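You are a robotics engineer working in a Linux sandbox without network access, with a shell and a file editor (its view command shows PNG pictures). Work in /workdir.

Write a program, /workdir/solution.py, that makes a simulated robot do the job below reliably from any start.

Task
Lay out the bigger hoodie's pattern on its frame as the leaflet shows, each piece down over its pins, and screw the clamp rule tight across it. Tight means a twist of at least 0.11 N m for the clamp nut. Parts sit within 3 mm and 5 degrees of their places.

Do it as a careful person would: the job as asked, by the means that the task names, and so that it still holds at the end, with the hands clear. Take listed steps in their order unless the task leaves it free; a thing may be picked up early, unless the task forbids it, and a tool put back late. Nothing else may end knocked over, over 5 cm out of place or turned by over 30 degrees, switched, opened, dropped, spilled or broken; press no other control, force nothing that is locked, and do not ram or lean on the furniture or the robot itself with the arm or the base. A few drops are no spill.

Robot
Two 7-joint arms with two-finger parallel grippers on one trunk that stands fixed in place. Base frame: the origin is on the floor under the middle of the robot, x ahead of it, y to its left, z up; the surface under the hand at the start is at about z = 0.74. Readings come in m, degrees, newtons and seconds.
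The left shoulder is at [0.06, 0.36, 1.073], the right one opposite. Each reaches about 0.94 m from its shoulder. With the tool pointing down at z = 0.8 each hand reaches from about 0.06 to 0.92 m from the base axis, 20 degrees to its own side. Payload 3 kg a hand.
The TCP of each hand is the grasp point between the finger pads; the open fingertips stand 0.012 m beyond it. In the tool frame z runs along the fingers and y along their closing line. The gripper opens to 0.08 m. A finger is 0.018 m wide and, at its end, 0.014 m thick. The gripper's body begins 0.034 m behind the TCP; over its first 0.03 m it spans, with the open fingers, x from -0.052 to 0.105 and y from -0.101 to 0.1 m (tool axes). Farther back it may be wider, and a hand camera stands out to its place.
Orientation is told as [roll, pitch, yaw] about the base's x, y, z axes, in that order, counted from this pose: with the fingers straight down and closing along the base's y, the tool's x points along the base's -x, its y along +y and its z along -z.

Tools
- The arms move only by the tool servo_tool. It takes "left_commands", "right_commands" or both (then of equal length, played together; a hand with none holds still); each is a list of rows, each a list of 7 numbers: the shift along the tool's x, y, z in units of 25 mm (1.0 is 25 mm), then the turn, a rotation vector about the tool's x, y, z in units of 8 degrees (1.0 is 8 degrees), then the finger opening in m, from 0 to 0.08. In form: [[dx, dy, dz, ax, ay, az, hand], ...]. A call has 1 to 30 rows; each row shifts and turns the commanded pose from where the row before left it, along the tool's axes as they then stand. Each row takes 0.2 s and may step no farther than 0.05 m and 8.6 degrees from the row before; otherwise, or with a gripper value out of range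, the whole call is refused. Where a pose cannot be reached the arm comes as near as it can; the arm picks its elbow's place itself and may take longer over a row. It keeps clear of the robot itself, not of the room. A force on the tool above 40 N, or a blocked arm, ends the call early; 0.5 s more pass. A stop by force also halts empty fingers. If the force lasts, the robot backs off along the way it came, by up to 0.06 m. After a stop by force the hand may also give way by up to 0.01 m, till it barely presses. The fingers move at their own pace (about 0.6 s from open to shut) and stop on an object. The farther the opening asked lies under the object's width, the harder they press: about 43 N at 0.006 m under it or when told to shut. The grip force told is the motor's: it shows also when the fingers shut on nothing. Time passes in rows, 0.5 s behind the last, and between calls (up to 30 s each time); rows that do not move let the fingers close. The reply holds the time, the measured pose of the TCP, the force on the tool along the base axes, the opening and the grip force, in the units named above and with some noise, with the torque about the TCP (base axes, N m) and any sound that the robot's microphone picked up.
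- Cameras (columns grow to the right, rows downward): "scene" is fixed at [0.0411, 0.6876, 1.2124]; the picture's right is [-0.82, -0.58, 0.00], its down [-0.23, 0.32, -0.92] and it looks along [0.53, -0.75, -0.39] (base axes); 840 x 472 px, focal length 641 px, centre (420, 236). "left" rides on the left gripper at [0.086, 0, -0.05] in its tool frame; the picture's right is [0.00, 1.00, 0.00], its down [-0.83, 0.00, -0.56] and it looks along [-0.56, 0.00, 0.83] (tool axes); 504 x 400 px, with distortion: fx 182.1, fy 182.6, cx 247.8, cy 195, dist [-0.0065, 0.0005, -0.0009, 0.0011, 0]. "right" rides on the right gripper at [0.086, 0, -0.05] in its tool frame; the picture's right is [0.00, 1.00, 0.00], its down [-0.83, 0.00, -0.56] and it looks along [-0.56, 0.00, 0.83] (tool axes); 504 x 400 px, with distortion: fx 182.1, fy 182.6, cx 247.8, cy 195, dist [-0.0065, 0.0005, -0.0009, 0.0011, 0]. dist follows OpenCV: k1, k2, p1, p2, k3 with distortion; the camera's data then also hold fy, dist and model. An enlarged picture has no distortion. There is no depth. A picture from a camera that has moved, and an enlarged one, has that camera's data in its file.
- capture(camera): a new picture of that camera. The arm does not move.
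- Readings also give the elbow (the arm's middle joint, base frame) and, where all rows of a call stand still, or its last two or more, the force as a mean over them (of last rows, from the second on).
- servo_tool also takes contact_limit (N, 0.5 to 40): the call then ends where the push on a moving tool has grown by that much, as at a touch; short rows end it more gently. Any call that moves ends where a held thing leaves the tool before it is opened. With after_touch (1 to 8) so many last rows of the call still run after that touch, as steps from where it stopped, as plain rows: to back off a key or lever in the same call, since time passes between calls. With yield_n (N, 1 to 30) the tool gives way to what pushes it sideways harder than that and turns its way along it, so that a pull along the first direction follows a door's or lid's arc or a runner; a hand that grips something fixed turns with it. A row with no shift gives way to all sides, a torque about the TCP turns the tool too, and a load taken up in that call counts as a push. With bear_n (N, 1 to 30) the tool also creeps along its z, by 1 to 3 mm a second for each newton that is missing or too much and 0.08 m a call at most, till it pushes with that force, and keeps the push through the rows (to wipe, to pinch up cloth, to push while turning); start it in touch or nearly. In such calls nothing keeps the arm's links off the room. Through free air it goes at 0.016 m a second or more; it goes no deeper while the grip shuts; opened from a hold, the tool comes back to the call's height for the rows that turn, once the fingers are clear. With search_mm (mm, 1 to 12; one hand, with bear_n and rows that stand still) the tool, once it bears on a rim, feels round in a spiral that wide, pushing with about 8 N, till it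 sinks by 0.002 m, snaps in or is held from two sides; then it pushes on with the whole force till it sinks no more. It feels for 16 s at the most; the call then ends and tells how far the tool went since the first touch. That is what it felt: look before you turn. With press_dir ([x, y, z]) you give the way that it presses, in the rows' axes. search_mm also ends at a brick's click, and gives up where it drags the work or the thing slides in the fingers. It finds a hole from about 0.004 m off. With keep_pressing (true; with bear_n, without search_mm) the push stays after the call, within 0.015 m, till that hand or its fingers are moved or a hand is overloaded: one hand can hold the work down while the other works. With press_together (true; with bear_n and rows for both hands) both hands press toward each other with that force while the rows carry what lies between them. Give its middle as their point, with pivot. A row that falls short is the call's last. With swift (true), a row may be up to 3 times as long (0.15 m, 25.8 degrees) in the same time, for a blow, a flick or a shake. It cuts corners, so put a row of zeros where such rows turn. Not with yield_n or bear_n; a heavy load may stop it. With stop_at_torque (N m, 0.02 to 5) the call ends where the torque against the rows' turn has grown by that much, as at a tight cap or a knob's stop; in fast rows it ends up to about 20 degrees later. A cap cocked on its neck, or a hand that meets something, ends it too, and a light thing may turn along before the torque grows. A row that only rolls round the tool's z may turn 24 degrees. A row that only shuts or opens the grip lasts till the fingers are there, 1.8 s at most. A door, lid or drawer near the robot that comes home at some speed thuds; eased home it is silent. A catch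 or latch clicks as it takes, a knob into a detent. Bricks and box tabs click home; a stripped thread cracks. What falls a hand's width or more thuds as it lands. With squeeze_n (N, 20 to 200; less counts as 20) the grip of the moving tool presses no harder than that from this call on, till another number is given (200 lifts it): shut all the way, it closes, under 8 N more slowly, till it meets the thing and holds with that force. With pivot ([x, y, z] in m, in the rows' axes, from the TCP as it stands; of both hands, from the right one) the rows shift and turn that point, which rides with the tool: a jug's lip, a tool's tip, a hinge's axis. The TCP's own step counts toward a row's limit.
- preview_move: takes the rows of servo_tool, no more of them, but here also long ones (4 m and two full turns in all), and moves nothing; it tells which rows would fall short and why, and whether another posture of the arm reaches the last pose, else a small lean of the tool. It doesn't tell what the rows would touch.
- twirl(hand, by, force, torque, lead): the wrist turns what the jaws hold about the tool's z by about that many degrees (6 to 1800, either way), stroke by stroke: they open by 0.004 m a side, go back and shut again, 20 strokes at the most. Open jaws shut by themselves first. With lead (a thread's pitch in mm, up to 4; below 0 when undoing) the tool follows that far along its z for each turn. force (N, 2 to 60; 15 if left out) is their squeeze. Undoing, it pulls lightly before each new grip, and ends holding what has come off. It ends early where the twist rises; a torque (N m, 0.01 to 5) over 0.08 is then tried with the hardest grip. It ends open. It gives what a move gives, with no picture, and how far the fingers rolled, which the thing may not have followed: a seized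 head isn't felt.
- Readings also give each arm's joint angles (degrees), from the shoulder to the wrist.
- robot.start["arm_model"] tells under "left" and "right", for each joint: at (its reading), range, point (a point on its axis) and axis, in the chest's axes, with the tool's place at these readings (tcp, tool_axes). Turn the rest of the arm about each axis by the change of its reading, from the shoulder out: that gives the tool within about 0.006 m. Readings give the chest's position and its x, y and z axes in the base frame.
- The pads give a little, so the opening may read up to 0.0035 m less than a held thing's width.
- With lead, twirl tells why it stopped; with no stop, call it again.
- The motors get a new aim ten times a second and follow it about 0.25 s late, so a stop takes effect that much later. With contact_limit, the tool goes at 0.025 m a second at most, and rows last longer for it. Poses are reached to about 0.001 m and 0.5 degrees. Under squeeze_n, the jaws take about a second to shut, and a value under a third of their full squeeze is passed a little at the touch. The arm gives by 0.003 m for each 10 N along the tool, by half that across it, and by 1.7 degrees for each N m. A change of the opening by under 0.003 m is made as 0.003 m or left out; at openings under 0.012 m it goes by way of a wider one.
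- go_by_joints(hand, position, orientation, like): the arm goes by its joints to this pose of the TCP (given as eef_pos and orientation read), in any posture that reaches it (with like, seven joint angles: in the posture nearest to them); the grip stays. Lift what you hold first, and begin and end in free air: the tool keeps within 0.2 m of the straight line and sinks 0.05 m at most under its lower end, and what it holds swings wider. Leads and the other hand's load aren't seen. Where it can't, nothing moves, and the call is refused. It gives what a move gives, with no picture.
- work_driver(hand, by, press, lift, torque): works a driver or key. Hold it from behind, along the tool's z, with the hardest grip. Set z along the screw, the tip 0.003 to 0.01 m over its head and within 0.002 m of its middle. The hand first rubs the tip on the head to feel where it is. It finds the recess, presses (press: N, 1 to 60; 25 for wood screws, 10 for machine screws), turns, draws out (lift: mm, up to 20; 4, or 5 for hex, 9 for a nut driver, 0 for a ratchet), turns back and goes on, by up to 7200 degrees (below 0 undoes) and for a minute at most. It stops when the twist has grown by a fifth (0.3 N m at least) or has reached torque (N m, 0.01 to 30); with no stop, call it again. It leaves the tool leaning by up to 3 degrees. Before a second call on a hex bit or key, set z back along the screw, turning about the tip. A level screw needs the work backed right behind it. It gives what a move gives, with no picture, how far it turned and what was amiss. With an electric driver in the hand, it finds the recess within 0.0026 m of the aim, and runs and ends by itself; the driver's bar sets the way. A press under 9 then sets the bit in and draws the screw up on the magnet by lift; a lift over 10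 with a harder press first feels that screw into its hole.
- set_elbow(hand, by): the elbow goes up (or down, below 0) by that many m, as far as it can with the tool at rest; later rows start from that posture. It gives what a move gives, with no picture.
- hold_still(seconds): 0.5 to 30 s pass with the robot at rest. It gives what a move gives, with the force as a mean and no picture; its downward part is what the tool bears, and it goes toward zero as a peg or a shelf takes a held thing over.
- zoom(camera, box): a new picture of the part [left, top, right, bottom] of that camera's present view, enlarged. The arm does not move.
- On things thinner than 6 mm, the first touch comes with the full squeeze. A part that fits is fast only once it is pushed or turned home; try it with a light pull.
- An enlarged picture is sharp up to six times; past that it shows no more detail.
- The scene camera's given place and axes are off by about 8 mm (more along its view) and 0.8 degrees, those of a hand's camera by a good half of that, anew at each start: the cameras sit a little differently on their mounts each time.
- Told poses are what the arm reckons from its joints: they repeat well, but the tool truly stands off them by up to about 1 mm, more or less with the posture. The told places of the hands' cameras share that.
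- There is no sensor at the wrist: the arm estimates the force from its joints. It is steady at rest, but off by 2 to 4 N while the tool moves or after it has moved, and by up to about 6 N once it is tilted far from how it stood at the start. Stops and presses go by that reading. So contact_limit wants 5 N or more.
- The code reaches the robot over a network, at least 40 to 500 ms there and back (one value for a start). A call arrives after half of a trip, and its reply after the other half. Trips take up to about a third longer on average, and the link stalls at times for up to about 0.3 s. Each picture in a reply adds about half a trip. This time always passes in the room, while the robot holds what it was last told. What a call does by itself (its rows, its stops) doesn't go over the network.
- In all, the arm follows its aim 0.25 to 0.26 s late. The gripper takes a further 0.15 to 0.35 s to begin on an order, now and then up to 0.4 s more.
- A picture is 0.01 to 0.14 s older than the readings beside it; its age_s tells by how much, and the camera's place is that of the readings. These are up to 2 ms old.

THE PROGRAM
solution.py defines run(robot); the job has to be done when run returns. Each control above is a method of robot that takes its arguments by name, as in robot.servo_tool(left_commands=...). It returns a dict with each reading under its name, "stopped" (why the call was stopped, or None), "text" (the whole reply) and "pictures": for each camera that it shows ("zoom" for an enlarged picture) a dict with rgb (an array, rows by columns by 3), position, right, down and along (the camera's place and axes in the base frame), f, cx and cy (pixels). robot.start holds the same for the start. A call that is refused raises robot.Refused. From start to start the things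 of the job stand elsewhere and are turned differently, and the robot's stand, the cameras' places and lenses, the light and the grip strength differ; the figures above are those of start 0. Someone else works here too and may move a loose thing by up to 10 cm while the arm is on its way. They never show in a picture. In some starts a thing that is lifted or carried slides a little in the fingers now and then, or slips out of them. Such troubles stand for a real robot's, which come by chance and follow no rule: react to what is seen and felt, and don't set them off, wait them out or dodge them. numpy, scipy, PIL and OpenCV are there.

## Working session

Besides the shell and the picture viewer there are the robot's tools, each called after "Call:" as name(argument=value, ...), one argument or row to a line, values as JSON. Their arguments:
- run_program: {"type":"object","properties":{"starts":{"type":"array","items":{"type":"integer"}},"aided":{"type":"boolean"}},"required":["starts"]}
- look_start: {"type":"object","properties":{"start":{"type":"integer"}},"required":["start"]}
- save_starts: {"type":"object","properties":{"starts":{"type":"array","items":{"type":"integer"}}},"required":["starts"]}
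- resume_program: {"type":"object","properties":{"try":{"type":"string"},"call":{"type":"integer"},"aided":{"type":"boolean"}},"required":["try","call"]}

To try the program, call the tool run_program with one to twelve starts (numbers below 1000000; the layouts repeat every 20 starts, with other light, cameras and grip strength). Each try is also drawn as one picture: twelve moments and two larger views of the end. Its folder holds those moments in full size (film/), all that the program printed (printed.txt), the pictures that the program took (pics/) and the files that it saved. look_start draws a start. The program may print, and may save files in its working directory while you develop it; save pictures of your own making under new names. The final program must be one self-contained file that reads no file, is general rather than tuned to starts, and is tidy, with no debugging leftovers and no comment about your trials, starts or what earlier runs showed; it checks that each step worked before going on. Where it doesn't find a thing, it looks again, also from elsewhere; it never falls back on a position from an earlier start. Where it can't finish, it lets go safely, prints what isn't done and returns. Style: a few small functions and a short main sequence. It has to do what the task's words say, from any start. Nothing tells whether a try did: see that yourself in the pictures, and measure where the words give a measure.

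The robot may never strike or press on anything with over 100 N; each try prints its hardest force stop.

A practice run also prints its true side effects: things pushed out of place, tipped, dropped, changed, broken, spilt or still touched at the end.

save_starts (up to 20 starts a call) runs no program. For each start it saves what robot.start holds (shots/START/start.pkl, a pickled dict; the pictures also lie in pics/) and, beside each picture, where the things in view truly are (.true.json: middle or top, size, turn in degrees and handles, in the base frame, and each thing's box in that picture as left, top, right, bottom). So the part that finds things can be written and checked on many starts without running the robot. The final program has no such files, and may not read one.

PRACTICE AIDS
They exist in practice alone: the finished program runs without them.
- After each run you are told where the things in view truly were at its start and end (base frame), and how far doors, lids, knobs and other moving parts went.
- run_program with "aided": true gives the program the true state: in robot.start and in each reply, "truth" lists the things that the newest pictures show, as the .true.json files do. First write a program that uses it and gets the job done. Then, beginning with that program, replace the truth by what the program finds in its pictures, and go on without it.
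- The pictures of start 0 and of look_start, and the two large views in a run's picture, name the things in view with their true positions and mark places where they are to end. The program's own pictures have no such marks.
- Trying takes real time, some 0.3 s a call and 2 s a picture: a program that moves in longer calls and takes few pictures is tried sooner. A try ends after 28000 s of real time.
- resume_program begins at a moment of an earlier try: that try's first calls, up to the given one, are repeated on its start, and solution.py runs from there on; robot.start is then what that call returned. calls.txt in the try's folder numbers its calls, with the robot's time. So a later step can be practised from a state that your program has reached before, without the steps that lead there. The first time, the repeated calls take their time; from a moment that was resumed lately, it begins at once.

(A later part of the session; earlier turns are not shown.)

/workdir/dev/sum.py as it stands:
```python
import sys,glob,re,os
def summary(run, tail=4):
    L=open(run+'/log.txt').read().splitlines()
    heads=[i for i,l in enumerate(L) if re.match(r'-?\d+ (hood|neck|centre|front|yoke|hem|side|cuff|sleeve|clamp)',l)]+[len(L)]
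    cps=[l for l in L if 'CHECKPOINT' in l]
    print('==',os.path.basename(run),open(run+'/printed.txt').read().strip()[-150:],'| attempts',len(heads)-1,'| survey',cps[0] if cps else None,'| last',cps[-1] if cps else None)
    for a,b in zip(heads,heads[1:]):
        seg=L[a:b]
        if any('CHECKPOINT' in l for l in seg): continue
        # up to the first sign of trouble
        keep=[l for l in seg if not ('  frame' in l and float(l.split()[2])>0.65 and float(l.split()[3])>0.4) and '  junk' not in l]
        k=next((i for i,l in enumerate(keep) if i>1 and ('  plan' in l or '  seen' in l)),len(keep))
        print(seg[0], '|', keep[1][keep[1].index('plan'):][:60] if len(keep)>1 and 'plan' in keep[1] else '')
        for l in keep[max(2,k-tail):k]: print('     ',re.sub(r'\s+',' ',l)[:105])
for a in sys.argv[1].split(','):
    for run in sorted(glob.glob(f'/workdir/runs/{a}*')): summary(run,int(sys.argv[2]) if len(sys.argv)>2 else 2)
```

```bash
cd /workdir; ls -ld --time-style=full-iso runs/024* | awk '{print substr($7,1,5)}' | tr '\n' ' '; echo; cp solution.py tmp/solution_024.py; python3 dev/sum.py 024 2 | cut -c1-150 | awk '/start5/{c=0;f=1} /start6/{f=0} !f || c++<12'
```

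```text
03:48 03:50 03:48 03:50 03:35 03:53 03:51 03:49 
== 024_start10 Done: the pattern is laid out and the clamp rule is screwed tight. | attempts 19 | survey 62 CHECKPOINT 0 call 123 | last 266 CHECKPOIN
== 024_start2 Done: the pattern is laid out and the clamp rule is screwed tight. | attempts 19 | survey 62 CHECKPOINT 0 call 124 | last 262 CHECKPOINT
== 024_start3 Done: the pattern is laid out and the clamp rule is screwed tight. | attempts 21 | survey 62 CHECKPOINT 0 call 123 | last 269 CHECKPOINT
192 sleeve 726.00 | plan 0.25 right ([-0.1 0.6 -17.7] [0.1 -0.1 -20.2])
      193 track 0.23 [-10.8 -7.7 -0.5 1.0 1.5 0.1]
      194 track 0.21 [0.5 -0.7 -1.5 -1.0 3.9 2.5]
219 clamp nut 813.00 | plan 0.18 left ([-0.3 0.4 -5.0])
      221 both 0.87 [-1.5 0.1 1.0 1.1 7.6 0.1]
      221 width 23.00 27.70
== 024_start4 Done: the pattern is laid out and the clamp rule is screwed tight. | attempts 21 | survey 74 CHECKPOINT 0 call 147 | last 273 CHECKPOINT
172 side panel 671.80 | plan 0.30 right ([0.1 -0.1 54.3] [0.1 0.0 0.1])
      173 track 0.00 [0.0 0.0 0.0 0.0 0.0 0.0]
      174 track 0.00 [0.0 0.0 0.0 0.0 0.0 0.0]
227 clamp nut 910.00 | plan 0.66 right ([-2.0 -24.3 2.7])
      229 both 0.99 [0.1 0.1 -0.4 0.1 -0.1 0.1]
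      229 width 22.70 39.80
== 024_start5 Stopped: the clamp nut is not laid. Not done: lay the clamp nut, lay the clamp nut, screw the clamp rule tight. | attempts 27 | survey 6
212 clamp nut 750.40 | 
      213 unwound left (-5.70 -31.40 -3.50 152.60 -2.30 58.70 -7.30) [420.7 419.7 1050.3]
      213 move failed left None [-28.5 19.0 -37.2 0.1 -0.2 0.1] (-54.50 -98.70 80.00 174.00 81.20 99.60 -48.60)
214 clamp nut 769.50 | 
      215 unwound left (-6.00 -31.20 -3.30 152.50 -2.10 58.80 -7.80) [420.8 420.1 1049.9]
      215 move failed left None [-28.9 17.3 -36.0 0.0 0.0 0.0] (-54.30 -98.30 80.20 173.80 81.10 99.40 -48.10)
216 clamp nut 788.80 | 
      217 unwound left (-5.90 -31.20 -3.40 152.40 -2.00 59.00 -7.80) [420.9 420.1 1050.4]
      217 move failed left None [-29.7 18.8 -36.2 -0.0 -0.2 -0.1] (-54.50 -98.60 80.40 173.90 81.50 99.40 -48.3
218 clamp nut 807.90 | 
      219 unwound left (-6.00 -31.30 -3.30 152.50 -1.90 58.90 -7.70) [420.6 419.6 1050.1]
== 024_start6 Done: the pattern is laid out and the clamp rule is screwed tight. | attempts 20 | survey 62 CHECKPOINT 0 call 123 | last 273 CHECKPOINT
158 side panel 517.30 | plan 0.41 left ([0.0 0.2 7.6] [-0.1 0.0 -180.0])
      160 width 11.50 45.50
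      161 held 0.52 [-0.3 0.7 2.3 1.8 3.9 0.5] [1.9 0.5 20.6] -2.59
== 024_start7 Done: the pattern is laid out and the clamp rule is screwed tight. | attempts 22 | survey 62 CHECKPOINT 0 call 122 | last 269 CHECKPOINT
132 yoke 501.20 | plan 0.68 right ([0.1 -0.1 122.1] [-0.1 0.0 109.8])
      133 track 0.13 [10.1 -2.0 1.2 0.3 -2.5 -12.4]
      134 track 0.14 [9.9 -1.7 1.3 -1.3 1.4 -11.5]
195 sleeve 768.90 | plan 0.28 left ([-0.0 0.2 16.0] [0.0 -0.1 20.0])
      197 move failed left stopped in row 5 (the held thing left the tool; the [-41.1 79.1 -2.9 -0.6 0.1 1.9] (
      198 track 0.29 [3.0 -12.0 3.6 3.8 0.7 -0.4]
235 clamp nut 943.60 | plan 0.34 right ([-1.3 -22.0 4.9])
      237 both 0.91 [-0.0 0.2 0.1 0.4 0.0 -0.2]
      237 width 22.40 34.30
== 024_start9 Done: the pattern is laid out and the clamp rule is screwed tight. | attempts 25 | survey 67 CHECKPOINT 0 call 134 | last 286 CHECKPOINT
181 cuff 654.70 | 
184 cuff 666.10 | 
187 cuff 674.50 | 
190 cuff 682.80 | plan 5.24 left ([-0.2 16.1 78.3])
      192 both 0.87 [0.3 -0.1 -0.2 0.2 0.3 0.3]
      192 width 11.50 44.10
197 cuff 735.40 | 
      197 move failed left None [34.9 1.2 92.7 0.0 0.0 0.0] (-82.70 -23.20 67.60 147.80 -123.60 -33.20 118.60)
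      197 unwound left (-28.50 -32.90 18.30 152.40 11.40 59.70 -18.80) [420.3 419.7 1050.0]
200 cuff 753.20 | plan 2.97 left ([0.3 -15.4 -180.0])
      202 both 0.89 [0.1 -0.0 0.1 0.2 -0.0 -0.2]
      202 width 11.50 43.90
```

```bash
cd /workdir; ls; ls dev runs | head -120; wc -l dev/p*.py
```

```text
dev
pics
runs
shots
solution.py
start0
tmp
dev:
base.py
build.sh
cal.pkl
calib0.pkl
calib0.py
cam.py
data0.pkl
data1.pkl
ed.py
fix0.pkl
geo0.py
geo1.py
geo2.py
head.py
off.py
p1_models.py
p1_old.py
p2_old.py
p2_vision.py
p3_arm.py
p4_bench.py
p4_v1.py
p5_job.py
p5_v1.py
p9_log.py
resume.sh
seg0.py
sim.py
sum.py
t1.py
t10.py
t11.py
t12.py
t13.py
t14.py
t15.py
t16.py
t17.py
t18.py
t19.py
t2.py
t20.py
t3.py
t4.py
t5.py
t6.py
t7.py
t8.py
t9.py
vis0.py
x_feel.py
x_low.py
x_nut.py
x_prev.py
x_probe.py
x_servo.py
x_survey.py

runs:
002_start1
003_start0
004_start0
005_start0
006_start0
007_start12
007_start5
008_start12
008_start13
008_start15
008_start18
008_start19
008_start9
009_start0
010_start0
011_start0
012_start0
013_start0
014_start0
015_start0
016_start0
017_start0
018_start0
019_start1
019_start9
020_start1
021_start1
022_start12
022_start19
022_start8
022_start9
023_start19
024_start10
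024_start2
024_start3
024_start4
024_start5
024_start6
024_start7
024_start9
  230 dev/p1_models.py
  179 dev/p1_old.py
  147 dev/p2_old.py
  221 dev/p2_vision.py
  122 dev/p3_arm.py
  237 dev/p4_bench.py
  201 dev/p4_v1.py
  274 dev/p5_job.py
  171 dev/p5_v1.py
   57 dev/p9_log.py
 1839 total
```

```bash
cd /workdir; cat dev/p1_models.py dev/p2_vision.py
```

```text
"""Lays the hoodie pattern out on its pin frame and screws the clamp rule down across it.

Everything is found by matching the edges of 3-D models to the pictures of the hand cameras.
Poses are 4 x 4 matrices in m; the drawings below are in mm, in the frame's own axes: from the
middle of its top, x toward the leaflet, y to the left, z up.
"""
from contextlib import suppress
from dataclasses import dataclass
from functools import lru_cache

import cv2
import numpy as np
from scipy.spatial import ConvexHull
from scipy.spatial.transform import Rotation

MM = 1e-3
TABLE_Z = 0.74
MAT, BOARD, PLATE, KNOB, PIN, STUD, RULE, COLLAR, NUT = np.array([8.5, 14, 5.65, 22.4, 9, 24.5, 6.3, 3, 14.05]) * MM
THREAD, PITCH = 6.4 * MM, 1 * MM                # how high above the rule a nut meets its thread, and its fall per turn
TIGHT = 0.18                                    # N m; the task asks for 0.11
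TIP = 11 * MM                                   # fingertips beyond the TCP
HOVER = 36 * MM                                 # how far the hand stands off before and after a grip

# name: outline, holes, knob; of mirrored pairs, the left one
PATTERN = {
    "hood gusset": ([(106, 10), (106, -10), (53, -10), (53, 10)], [(97, 0), (62, 0)], (79.5, 0)),
    "neck insert": ([(52, 23), (52, -23), (9, -10), (9, 10)], [(44, 12), (44, -12)], (26, 0)),
    "centre strip": ([(8, 10), (8, -10), (-86, -10), (-86, 10)], [(-34, 0), (-76, 0)], (-55, 0)),
    "front": ([(8, 60), (8, 11), (-86, 11), (-86, 60)], [(-26, 49), (-74, 22)], (-48, 35)),
    "hood half": ([(106, 11), (103, 34), (90, 49), (70, 51), (53, 36), (53, 11)], [(91, 36), (62, 22)], (77, 27)),
    "yoke": ([(52, 24), (42, 60), (9, 60), (9, 11)], [(35, 51), (18, 25)], (33, 36)),
    "hem band": ([(-87, 82), (-87, -82), (-105, -82), (-105, 82)], [(-96, 62), (-96, -62)], (-96, 0)),
    "side panel": ([(8, 82), (8, 61), (-86, 61), (-86, 82)], [(-20, 71.5), (-72, 71.5)], (-46, 71.5)),
    "cuff": ([(-65, 123), (-65, 87), (-87, 87), (-87, 123)], [(-76, 117), (-76, 93)], (-76, 105)),
    "sleeve": ([(22, 126), (34, 83), (-14, 83), (-64, 91.5), (-64, 119)], [(20, 98), (-51, 105)], (-28, 104)),
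}
STUDS = [(-1, 140), (-1, -140)]


class Stuck(Exception):
    """The job can't go on."""


# ---------------------------------------------------------------- poses and solids

def pose(position=(0, 0, 0), angles=(0, 0, 0)):
    T = np.eye(4)
    T[:3, :3], T[:3, 3] = Rotation.from_euler("xyz", angles, degrees=True).as_matrix(), position
    return T


DOWN = pose(angles=(0, 180, 0))                 # the tool's axes at orientation 0, 0, 0
inv = np.linalg.inv


def twist(x):
    T = np.eye(4)
    T[:3, :3], T[:3, 3] = Rotation.from_rotvec(x[3:]).as_matrix(), x[:3]
    return T


def untwist(T):
    return np.r_[T[:3, 3], Rotation.from_matrix(T[:3, :3]).as_rotvec()]


def carry(T, points):
    return points @ T[:3, :3].T + T[:3, 3]


def raised(T, by):
    return pose((0, 0, by)) @ T


def lowest(T, points):
    return carry(T, points)[:, 2].min()


def tilt_of(T):
    return np.degrees(np.arccos(np.clip(T[2, 2], -1, 1)))


def yaw_of(T):
    return np.degrees(np.arctan2(T[1, 0], T[0, 0]))


def within(A, B, mm, degrees):
    miss = untwist(inv(A) @ B)
    return np.linalg.norm(miss[:3]) < mm * MM and np.linalg.norm(miss[3:]) < np.radians(degrees)


def layer(outline, z):
    return np.column_stack([np.array(outline) * MM, np.full(len(outline), z)])


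def rectangle(x, y):
    return [(x, y), (x, -y), (-x, -y), (-x, y)]


def block(xs, ys, zs):
    return np.array([(x, y, z) for x in xs for y in ys for z in zs]) * MM


def lathe(middle, *profile, sides=24):
    """Points of a round solid, from its (radius in mm, height in m) pairs."""
    a = np.arange(sides) * 2 * np.pi / sides
    return np.vstack([layer(middle + r * np.column_stack([np.cos(a), np.sin(a)]), z) for r, z in profile])


class Solid:
    """A convex body: its corners, and its planes, all of which give a negative distance inside."""

    def __init__(self, points, planes=None):
        self.points, self.middle = points, points.mean(0)
        self.planes = np.unique(ConvexHull(points).equations.round(7), axis=0) if planes is None else planes
        self.radius = np.linalg.norm(points - self.middle, axis=1).max()

    def distances(self, points):
        return points @ self.planes[:, :3].T + self.planes[:, 3]

    def gap(self, other):
        return max(self.distances(other.points).min(0).max(), other.distances(self.points).min(0).max())


def placed(T, solids):
    back = inv(T)
    return [Solid(carry(T, solid.points), solid.planes @ back) for solid in solids]


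def prism(outline, bottom, top):
    return Solid(np.vstack([layer(outline, bottom), layer(outline, top)]))


def hidden(eye, points, solids):
    """Which points a solid hides from the eye."""
    out = np.zeros(len(points), bool)
    for solid in solids:
        a, b = solid.distances(eye) + 0.3 * MM, solid.distances(points) + 0.3 * MM
        with np.errstate(all="ignore"):
            t = a / (a - b)
        out |= np.where(a > b, t, 0).max(1, initial=0) < np.where(a < b, t, 1).min(1, initial=1)
    return out


def gaps(solids, obstacles):
    """The gaps between the solids and those obstacles that are near them."""
    middles, radii = np.array([o.middle for o in obstacles]), np.array([o.radius for o in obstacles])
    return np.array([1.0] + [solid.gap(obstacles[i]) for solid in solids for i in np.flatnonzero(
        np.linalg.norm(middles - solid.middle, axis=1) < radii + solid.radius + 10 * MM)])


# ---------------------------------------------------------------- the kit

class Model:
    """A part of the kit, with its origin in its underside, below its handle."""

    def __init__(self, name, shapes, solids, face=0.0, symmetry=360, width=0.0, grip_height=0.0):
        self.name, self.solids = name, solids
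        self.shapes = shapes                    # convex point sets whose outlines show as edges, the two faces first
        self.face = face                        # height of the upper face
        self.symmetry = symmetry                # degrees after which it looks the same
        self.width = width                      # between the fingers
        self.grip_height = grip_height          # of the fingertips
        self.points = np.vstack([solid.points for solid in solids])
        self.radius = np.linalg.norm(self.points[:, :2], axis=1).max()


def plate(name, outline, holes, bore, thick, handle, *rest):
    faces = [layer(outline, z) for z in (thick, 0)]
    rims = [lathe(hole, (bore, z)) for z in (thick, 0) for hole in holes]
    return Model(name, faces + rims + [handle], [prism(outline, 0, thick), Solid(handle)], thick, *rest)


def piece(name, side):
    outline, holes, _ = ((np.array(v) - PATTERN[name][2]) * (1, side) for v in PATTERN[name])
    knob = lathe((0, 0), (6.55, PLATE), (6.55, KNOB - 1.2 * MM), (5.85, KNOB))
    symmetry = 180 if name in ("hood gusset", "hem band", "cuff") else 360
    outline = outline - 0.1 * np.sign(outline - outline.mean(0))
    return plate(name, outline, holes, 3.05, PLATE, knob, symmetry, 13 * MM, PIN + 2.5 * MM)


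def frame_model():
    spots = {(x, y * side) for _, holes, _ in PATTERN.values() for x, y in holes for side in (1, -1)}
    pins = [lathe(spot, (2.47, 0), (2.47, PIN - 1.3 * MM), (1.45, PIN), sides=16) for spot in sorted(spots)]
    studs = [lathe(spot, (2.95, 0), (2.95, STUD - 1.6 * MM), (1.95, STUD), sides=16) for spot in STUDS]
    board = rectangle(113.7, 154.7)
    rim = np.linspace(board, np.roll(board, 1, axis=0), 20, endpoint=False).reshape(-1, 2)
    return Model("frame", [layer(rim, 0)] + studs + pins, [prism(board, -BOARD, 0)]), [Solid(p) for p in studs + pins]


def rule_model():
    handle = np.vstack([layer(rectangle(6 - i, 22 - j), RULE + z * MM) for i, j, z in
                        [(1, 1, 0), (0, 1, 1), (1, 0, 1), (0, 1, 13), (1, 0, 13), (1, 1, 14)]])
    return plate("clamp rule", rectangle(7, 149.7), [(0, 140), (0, -140)], 3.75, RULE, handle, 180, 44 * MM, RULE + 2.5 * MM)


def nut_model():
    rims = [lathe((0, 0), profile) for profile in [(11.1, NUT), (7.43, 0), (3.3, NUT), (3.3, 0)]]
    collar = lathe((0, 0), (7.43, 0), (7.43, COLLAR))
    body = lathe((0, 0), (11.1, COLLAR), (12.05, COLLAR + 1.15 * MM), (12.05, NUT - 1.15 * MM), (11.1, NUT))
    return Model("clamp nut", rims + [collar, body], [Solid(collar), Solid(body)], NUT, 30, 24 * MM, COLLAR + 2 * MM)


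def leaflet_steps():
    """(model, seat on the frame) of every part, in the leaflet's order."""
    steps = []
    for name, (_, _, (x, y)) in PATTERN.items():
        for side in (1, -1) if y else (1,):
            alike = side < 0 and name in ("side panel", "cuff")
            steps.append((steps[-1][0] if alike else piece(name, side), pose((x * MM, y * side * MM, 0))))
    steps.append((CLAMP_RULE, pose((STUDS[0][0] * MM, 0, PLATE))))
    return steps + [(CLAMP_NUT, pose((x * MM, y * MM, PLATE + RULE + THREAD))) for x, y in STUDS]


(FRAME, POSTS), CLAMP_RULE, CLAMP_NUT = frame_model(), rule_model(), nut_model()
BARE_BOARD = Model("board", FRAME.shapes[:1], FRAME.solids)
STEPS = leaflet_steps()
LEAFLET = Solid(np.vstack([block((129, 330), (-216, 216), [-14]), block((289, 330), (-216, 216), [254])]))
CAMERA = Solid(block((68, 107), (-20, 20), (-46, -100)))


@lru_cache
def hand_solids(opening):
    """The fingers and the gripper's body in the tool's axes."""
    inner = opening / MM / 2
    fingers = [block((-x, x), s * (inner + np.array(ys)), zs) for s in (1, -1)
               for x, ys, zs in [(9.3, (0, 14.7), (-7, 11.2)), (11, (5, 26.5), (-38, -22))]]
    necks = [np.vstack([block((-10, 10), s * (inner + np.array(ys)), [z]) for ys, z in [((7, 14.7), -6), ((12, 26.5), -24)]])
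             for s in (1, -1)]
    body = np.vstack([block((-20, 20), (-102, 102), (-36, -110)), block((-31, 31), (-40, 40), (-36, -110))])
    return [Solid(points) for points in fingers + necks + [body, block((-53, -30), (-17, 17), (-46, -84))]]


# ---------------------------------------------------------------- seeing

def camera_pose(picture):
    axes = np.column_stack([picture["right"], picture["down"], picture["along"]])
    return twist(np.r_[picture["position"], Rotation.from_matrix(axes).as_rotvec()])


class View:
    """An enlarged picture, with the pose of its camera and the solids that stand in its way."""

    def __init__(self, picture, correction, blockers):
        self.T = camera_pose(picture) @ correction
        self.f, self.middle = picture["f"], np.array([picture["cx"], picture["cy"]]) - 0.5
        self.rgb, self.blockers = picture["rgb"], blockers
        self.colours = cv2.GaussianBlur(self.rgb.astype(np.float32) + 25, (0, 0), 0.8)
        self.unexplained = np.pad(np.ones(np.array(self.rgb.shape[:2]) - 8, np.uint8), 4)

    def project(self, points):
        seen = (points - self.T[:3, 3]) @ self.T[:3, :3]
        return seen[..., :2] / np.maximum(seen[..., 2:], 4 * MM) * self.f + self.middle

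    def covers(self, pixels):
        return ((pixels > 3) & (pixels < np.array(self.rgb.shape[1::-1]) - 4)).all(-1)

    def pixels_per_mm(self, points):
        return self.f * MM / np.linalg.norm(points - self.T[:3, 3], axis=1).min()

    def slid(self, T, by):
        """A pose raised along the line of sight."""
        ray = T[:3, 3] - self.T[:3, 3]
        return pose(ray * by / ray[2]) @ T

    def shows(self, T, expected, mm, degrees):
        """Whether a pose taken from this picture, which tells its distance poorly, is the expected one."""
        ray, miss = expected[:3, 3] - self.T[:3, 3], (T - expected)[:3, 3]
        return within(pose(-0.65 * ray * (miss @ ray) / (ray @ ray)) @ T, expected, mm, degrees)

    def hull(self, points):
        return cv2.convexHull(self.project(points).round().astype(np.int32))

    def contrast(self, points):
        """How much the colour inside a shape's outline differs from that around it."""
        inside = cv2.fillConvexPoly(np.zeros_like(self.unexplained), self.hull(points), 1)
        around = cv2.dilate(inside, np.ones((15, 15))) > inside
        return np.abs(np.log(np.median(self.colours[inside > 0], 0) / np.median(self.colours[around], 0))).max() if around.any() else 0

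    def explain(self, points, inside=False):
        """Keeps the outline of a known shape, or all of it, out of later searches."""
        hull = self.hull(points)
        cv2.polylines(self.unexplained, [hull], True, 0, int(3 * self.pixels_per_mm(points)) + 4)
        if inside:
            cv2.fillConvexPoly(self.unexplained, hull, 0)

    def from_above(self, middle, cells, cell):
        """The colours and the unexplained share on a level grid round the middle."""
        steps = (np.arange(cells) + 0.5 - cells / 2) * cell
        pixels = self.project(middle + np.dstack([*np.meshgrid(steps, steps), np.zeros((cells, cells))])).astype(np.float32)
        return (np.log(cv2.remap(self.colours, pixels, None, cv2.INTER_LINEAR, borderMode=cv2.BORDER_REPLICATE)),
                cv2.remap(self.unexplained, pixels, None, cv2.INTER_NEAREST))


def outlines(model, T, eye, project, spacing):
    """Points along the model's visible outlines, with their normals in the projection and their shapes' numbers."""
    rows = [np.zeros((0, 6))]
    for number, points in enumerate(model.shapes):
        flat = project(carry(T, points))
        ahead = np.flatnonzero(np.abs(flat).max(1) < 2000)
        if len(ahead) < 3:
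            continue
        a = ahead[cv2.convexHull(flat[ahead].astype(np.float32), returnPoints=False)[:, 0]]
        b = np.append(a[1:], a[0])
        side = flat[b] - flat[a]
        length = np.hypot(*side.T) + 1e-9
        ends = length.cumsum()
        along = (np.arange(count := min(max(int(ends[-1] / spacing), 6), 400)) + 0.5) * ends[-1] / count
        i = np.searchsorted(ends, along)
        share = ((ends[i] - along) / length[i])[:, None]
        rows.append(np.column_stack([points[a[i]] * share + points[b[i]] * (1 - share),
                                     side[i, ::-1] * (1, -1) / length[i, None], np.full(count, number)]))
    rows = np.vstack(rows)
    rows = rows[~hidden((eye - T[:3, 3]) @ T[:3, :3], rows[:, :3], model.solids)]
    return rows[:, :3], rows[:, 3:5], rows[:, 5].astype(int)


def nearest_edges(view, pixels, normals, reach, pale=False):
    """How far along each normal the likeliest edge lies, in pixels, and how clear it is (0 to 1).

    Of a pale thing, only edges count that are darker outside than inside."""
    offsets = np.arange(-reach - 1.5, reach + 1.6, 0.5)
    spots = (pixels[:, None] + offsets[:, None] * normals[:, None]).astype(np.float32)
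    profile = cv2.remap(view.colours, spots, None, cv2.INTER_LINEAR, borderMode=cv2.BORDER_REPLICATE)
    fall = (profile[:, :-4] - profile[:, 4:]) / profile.mean(1, keepdims=True) / 2
    slope = np.maximum(fall.min(2), 0) if pale else np.linalg.norm(fall, axis=2)
    offsets, before, here, after = offsets[3:-3], slope[:, :-2], slope[:, 1:-1], slope[:, 2:]
    merit = np.where((here >= before) & (here > after), np.minimum(here, 0.1 + here / 5), 0) * np.exp(-(offsets / reach) ** 2)
    best = np.arange(len(pixels)), merit.argmax(1)
    finer = (before[best] - after[best]) / (before[best] - 2 * here[best] + after[best] - 1e-9) / 4
    clarity = np.clip((here[best] - 0.02) / 0.03, 0, 1) * (merit[best] > 0)
    return offsets[best[1]] + np.clip(finer, -0.5, 0.5), clarity


def matches(model, T, view, reach):
    """Per visible outline point: the reach, the way to its edge, the edge's clarity, the shape's number and
    the slopes of the point's pixel by the pose of the model and by that of the camera."""
    points, normals, numbers = outlines(model, T, view.T[:3, 3], view.project, 4)
    pixels = view.project(carry(T, points))
    keep = view.covers(pixels)
    keep[keep] = ~hidden(view.T[:3, 3], carry(T, points[keep]), view.blockers)
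    # An edge of the far face would be mistaken for the near face's, where the side between them looks narrow.
    relative, twins = inv(view.T) @ T, points * (1, 1, -1) + (0, 0, model.face)
    far = (numbers < 2) & ((twins - points)[:, 2] * (inv(relative)[2, 3] - model.face / 2) > 0) & (model.face > 0)
    keep &= ~far | (np.abs(((view.project(carry(T, twins)) - pixels) * normals).sum(1)) > 2 * reach + 1)
    if not keep.any():
        return np.zeros((0, 16))
    points, normals = points[keep], normals[keep]
    seen = carry(relative, points)
    depth = np.maximum(seen[:, 2:], 0.01)
    push = np.column_stack([normals, -(normals * seen[:, :2] / depth).sum(1)]) * view.f / depth
    own = push @ relative[:3, :3]
    return np.column_stack([np.full(len(points), reach), *nearest_edges(view, pixels[keep], normals, reach, model is BARE_BOARD), numbers[keep],
                            own, np.cross(points, own), -push, -np.cross(seen, push)])


def fit(model, guess, views, doubt, reach_mm=2.5, camera_doubt=(1e-4, 1e-4)):
    """Draws the model onto the edges within reach of it; gives its pose and the share of its outline that was found.

    doubt is that about the guess, in mm and degrees, for all of the model's axes or for each. With
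    camera_doubt, the camera's seat on the hand is fitted too, and the views are corrected.
    """
    prior = (np.r_[np.repeat(doubt, 6 // len(doubt)), np.repeat(camera_doubt, 3)] * np.tile(np.repeat([MM, np.radians(1)], 3), 2)) ** -2.0
    scales = np.array([view.pixels_per_mm(carry(guess, np.vstack(model.shapes))) for view in views])
    T, seat, finest = guess, np.eye(4), np.maximum(0.45 * scales, 2)
    for reaches in [*np.geomspace(np.maximum(reach_mm * scales, 5), finest, 7), finest]:
        rows = np.vstack([matches(model, T, view, reach) for view, reach in zip(views, reaches)])
        if len(rows) < 15:
            return guess, 0.0
        (reach, miss, clarity, numbers), slopes = rows[:, :4].T, rows[:, 4:]
        offset, step = np.r_[untwist(inv(guess) @ T), untwist(seat)], np.zeros(12)
        for _ in range(4):
            weights = clarity / (1 + ((miss - slopes @ step) / (0.25 * reach)) ** 2) / (0.25 * reach + 1) ** 2
            step = np.linalg.solve(slopes.T * weights @ slopes + np.diag(prior), slopes.T @ (weights * miss) - prior * offset)
        T, seat = T @ twist(step[:6]), seat @ twist(step[6:])
        for view in views:
            view.T = view.T @ twist(step[6:])
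    found = clarity * (np.abs(miss - slopes @ step) < reach / 2)
    weights = np.maximum(np.bincount(numbers.astype(int)), 8)[numbers.astype(int)] ** -0.5
    return T, float(found @ weights / weights.sum())


def edge_maps(view, middle, cells, cell):
    """For eight directions, how clear an unexplained edge passes each cell of a level grid round the middle."""
    colours, unexplained = view.from_above(middle, 2 * cells, cell / 2)
    gx, gy = (cv2.Sobel(colours, cv2.CV_32F, *order) / 8 for order in ((1, 0), (0, 1)))
    xx, yy, xy = (gx * gx).sum(2), (gy * gy).sum(2), (gx * gy).sum(2)
    strength = np.clip((np.sqrt(xx + yy) - 0.025) / 0.06, 0, 1) * unexplained
    angle = np.arctan2(2 * xy, xx - yy) / 2
    maps = [cv2.dilate(strength * np.square(np.cos(angle - k * np.pi / 8)) ** 4, np.ones((2, 2))) for k in range(8)]
    return [cv2.resize(m, (cells, cells), interpolation=cv2.INTER_AREA) for m in maps]


def clutter(view, middle, half, least, cell=2 * MM):
    """The places in a level square where unexplained edges run crosswise, strongest first."""
    span, margin = 2 * round(half / cell) + 1, 12
    dense = np.array([cv2.GaussianBlur(m, (0, 0), 10 * MM / cell) for m in edge_maps(view, middle, span + 2 * margin, cell)])
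    crosswise = np.sqrt(dense[:4] * dense[4:]).mean(0)
    peaks = (crosswise * (crosswise == cv2.dilate(crosswise, np.ones((13, 13)))))[margin:-margin, margin:-margin]
    return [middle + np.array([x - span // 2, y - span // 2, 0]) * cell
            for y, x in sorted(zip(*np.nonzero(peaks > least)), key=lambda spot: -peaks[spot])]


def search(model, view, middle, half, turns, cell=2 * MM):
    """Slides the model, in each of the turns, over a level square; gives the best (score, pose) of each, best first."""
    eye, span, margin = view.T[:3, 3], 2 * round(half / cell) + 1, round(model.radius * 1.3 / cell) + 16
    maps = [m - 0.6 * cv2.blur(m, (7, 7)) for m in edge_maps(view, middle + (0, 0, model.face), span + 2 * margin, cell)]
    level = middle[2] + model.face

    def on_grid(points):
        return (eye + (points - eye) * ((level - eye[2]) / (points[:, 2:] - eye[2])) - middle)[:, :2] / cell

    found = []
    for turn in turns:
        T = raised(turn, -lowest(turn, model.points) * (model is not FRAME))
        T[:3, 3] += middle
        points, normals, _ = outlines(model, T, eye, on_grid, 2 + model.radius / cell / 12)
        spots = np.clip(on_grid(carry(T, points)).round().astype(int) + margin, 0, 2 * margin)
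        directions = (np.arctan2(normals[:, 1], normals[:, 0]) * 8 / np.pi).round().astype(int) % 8
        total = np.zeros((span, span), np.float32)
        for (x, y), k in zip(spots.tolist(), directions.tolist()):
            total += maps[k][y:y + span, x:x + span]
        _, best, _, spot = cv2.minMaxLoc(total)
        T[:2, 3] += (np.array(spot) - span // 2) * cell
        found.append((best / len(spots), T))
    return sorted(found, key=lambda item: -item[0])


@lru_cache
def turns_of(model, askew=False):
    """The ways in which a part may lie: flat or, if askew, propped up or tipped over."""
    ups = [np.array([0, 0, 1.0])]
    if askew:
        propped = [pose(angles=(tilt, 0, way))[:3, 2] for tilt in (20, 40, 60) for way in range(0, model.symmetry, 45)]
        for up in propped + list(-Solid(model.points).planes[:, :3]):
            if np.max(np.array(ups) @ up) < np.cos(np.radians(14)):
                ups.append(up)
    full = 360 if askew else model.symmetry
    count = int(np.ceil(np.radians(full) * model.radius / (3.2 * MM)))
    rests = [twist(np.r_[0, 0, 0, Rotation.align_vectors([[0, 0, 1]], [up])[0].as_rotvec()]) for up in ups]
    return [pose(angles=(0, 0, yaw)) @ rest for yaw in np.arange(count) * full / count for rest in rests]


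def patch(views, middle, colour, cell=2 * MM, cells=700):
    """The outline, in mm, of the largest level patch of a colour."""
    seen = np.zeros((cells, cells), np.uint8)
    for view in views:
        colours, unexplained = view.from_above(middle, cells, cell)
        seen |= colour(*np.moveaxis(colours, 2, 0)) & unexplained
    contours, _ = cv2.findContours(cv2.morphologyEx(seen, cv2.MORPH_OPEN, np.ones((3, 3))), cv2.RETR_EXTERNAL, cv2.CHAIN_APPROX_SIMPLE)
    large = [contour[:, 0] for contour in contours if cv2.contourArea(contour) * cell ** 2 > 0.003]
    return ((cv2.convexHull(np.vstack(large))[:, 0] + 0.5 - cells / 2) * cell + middle[:2]) / MM if large else None
```

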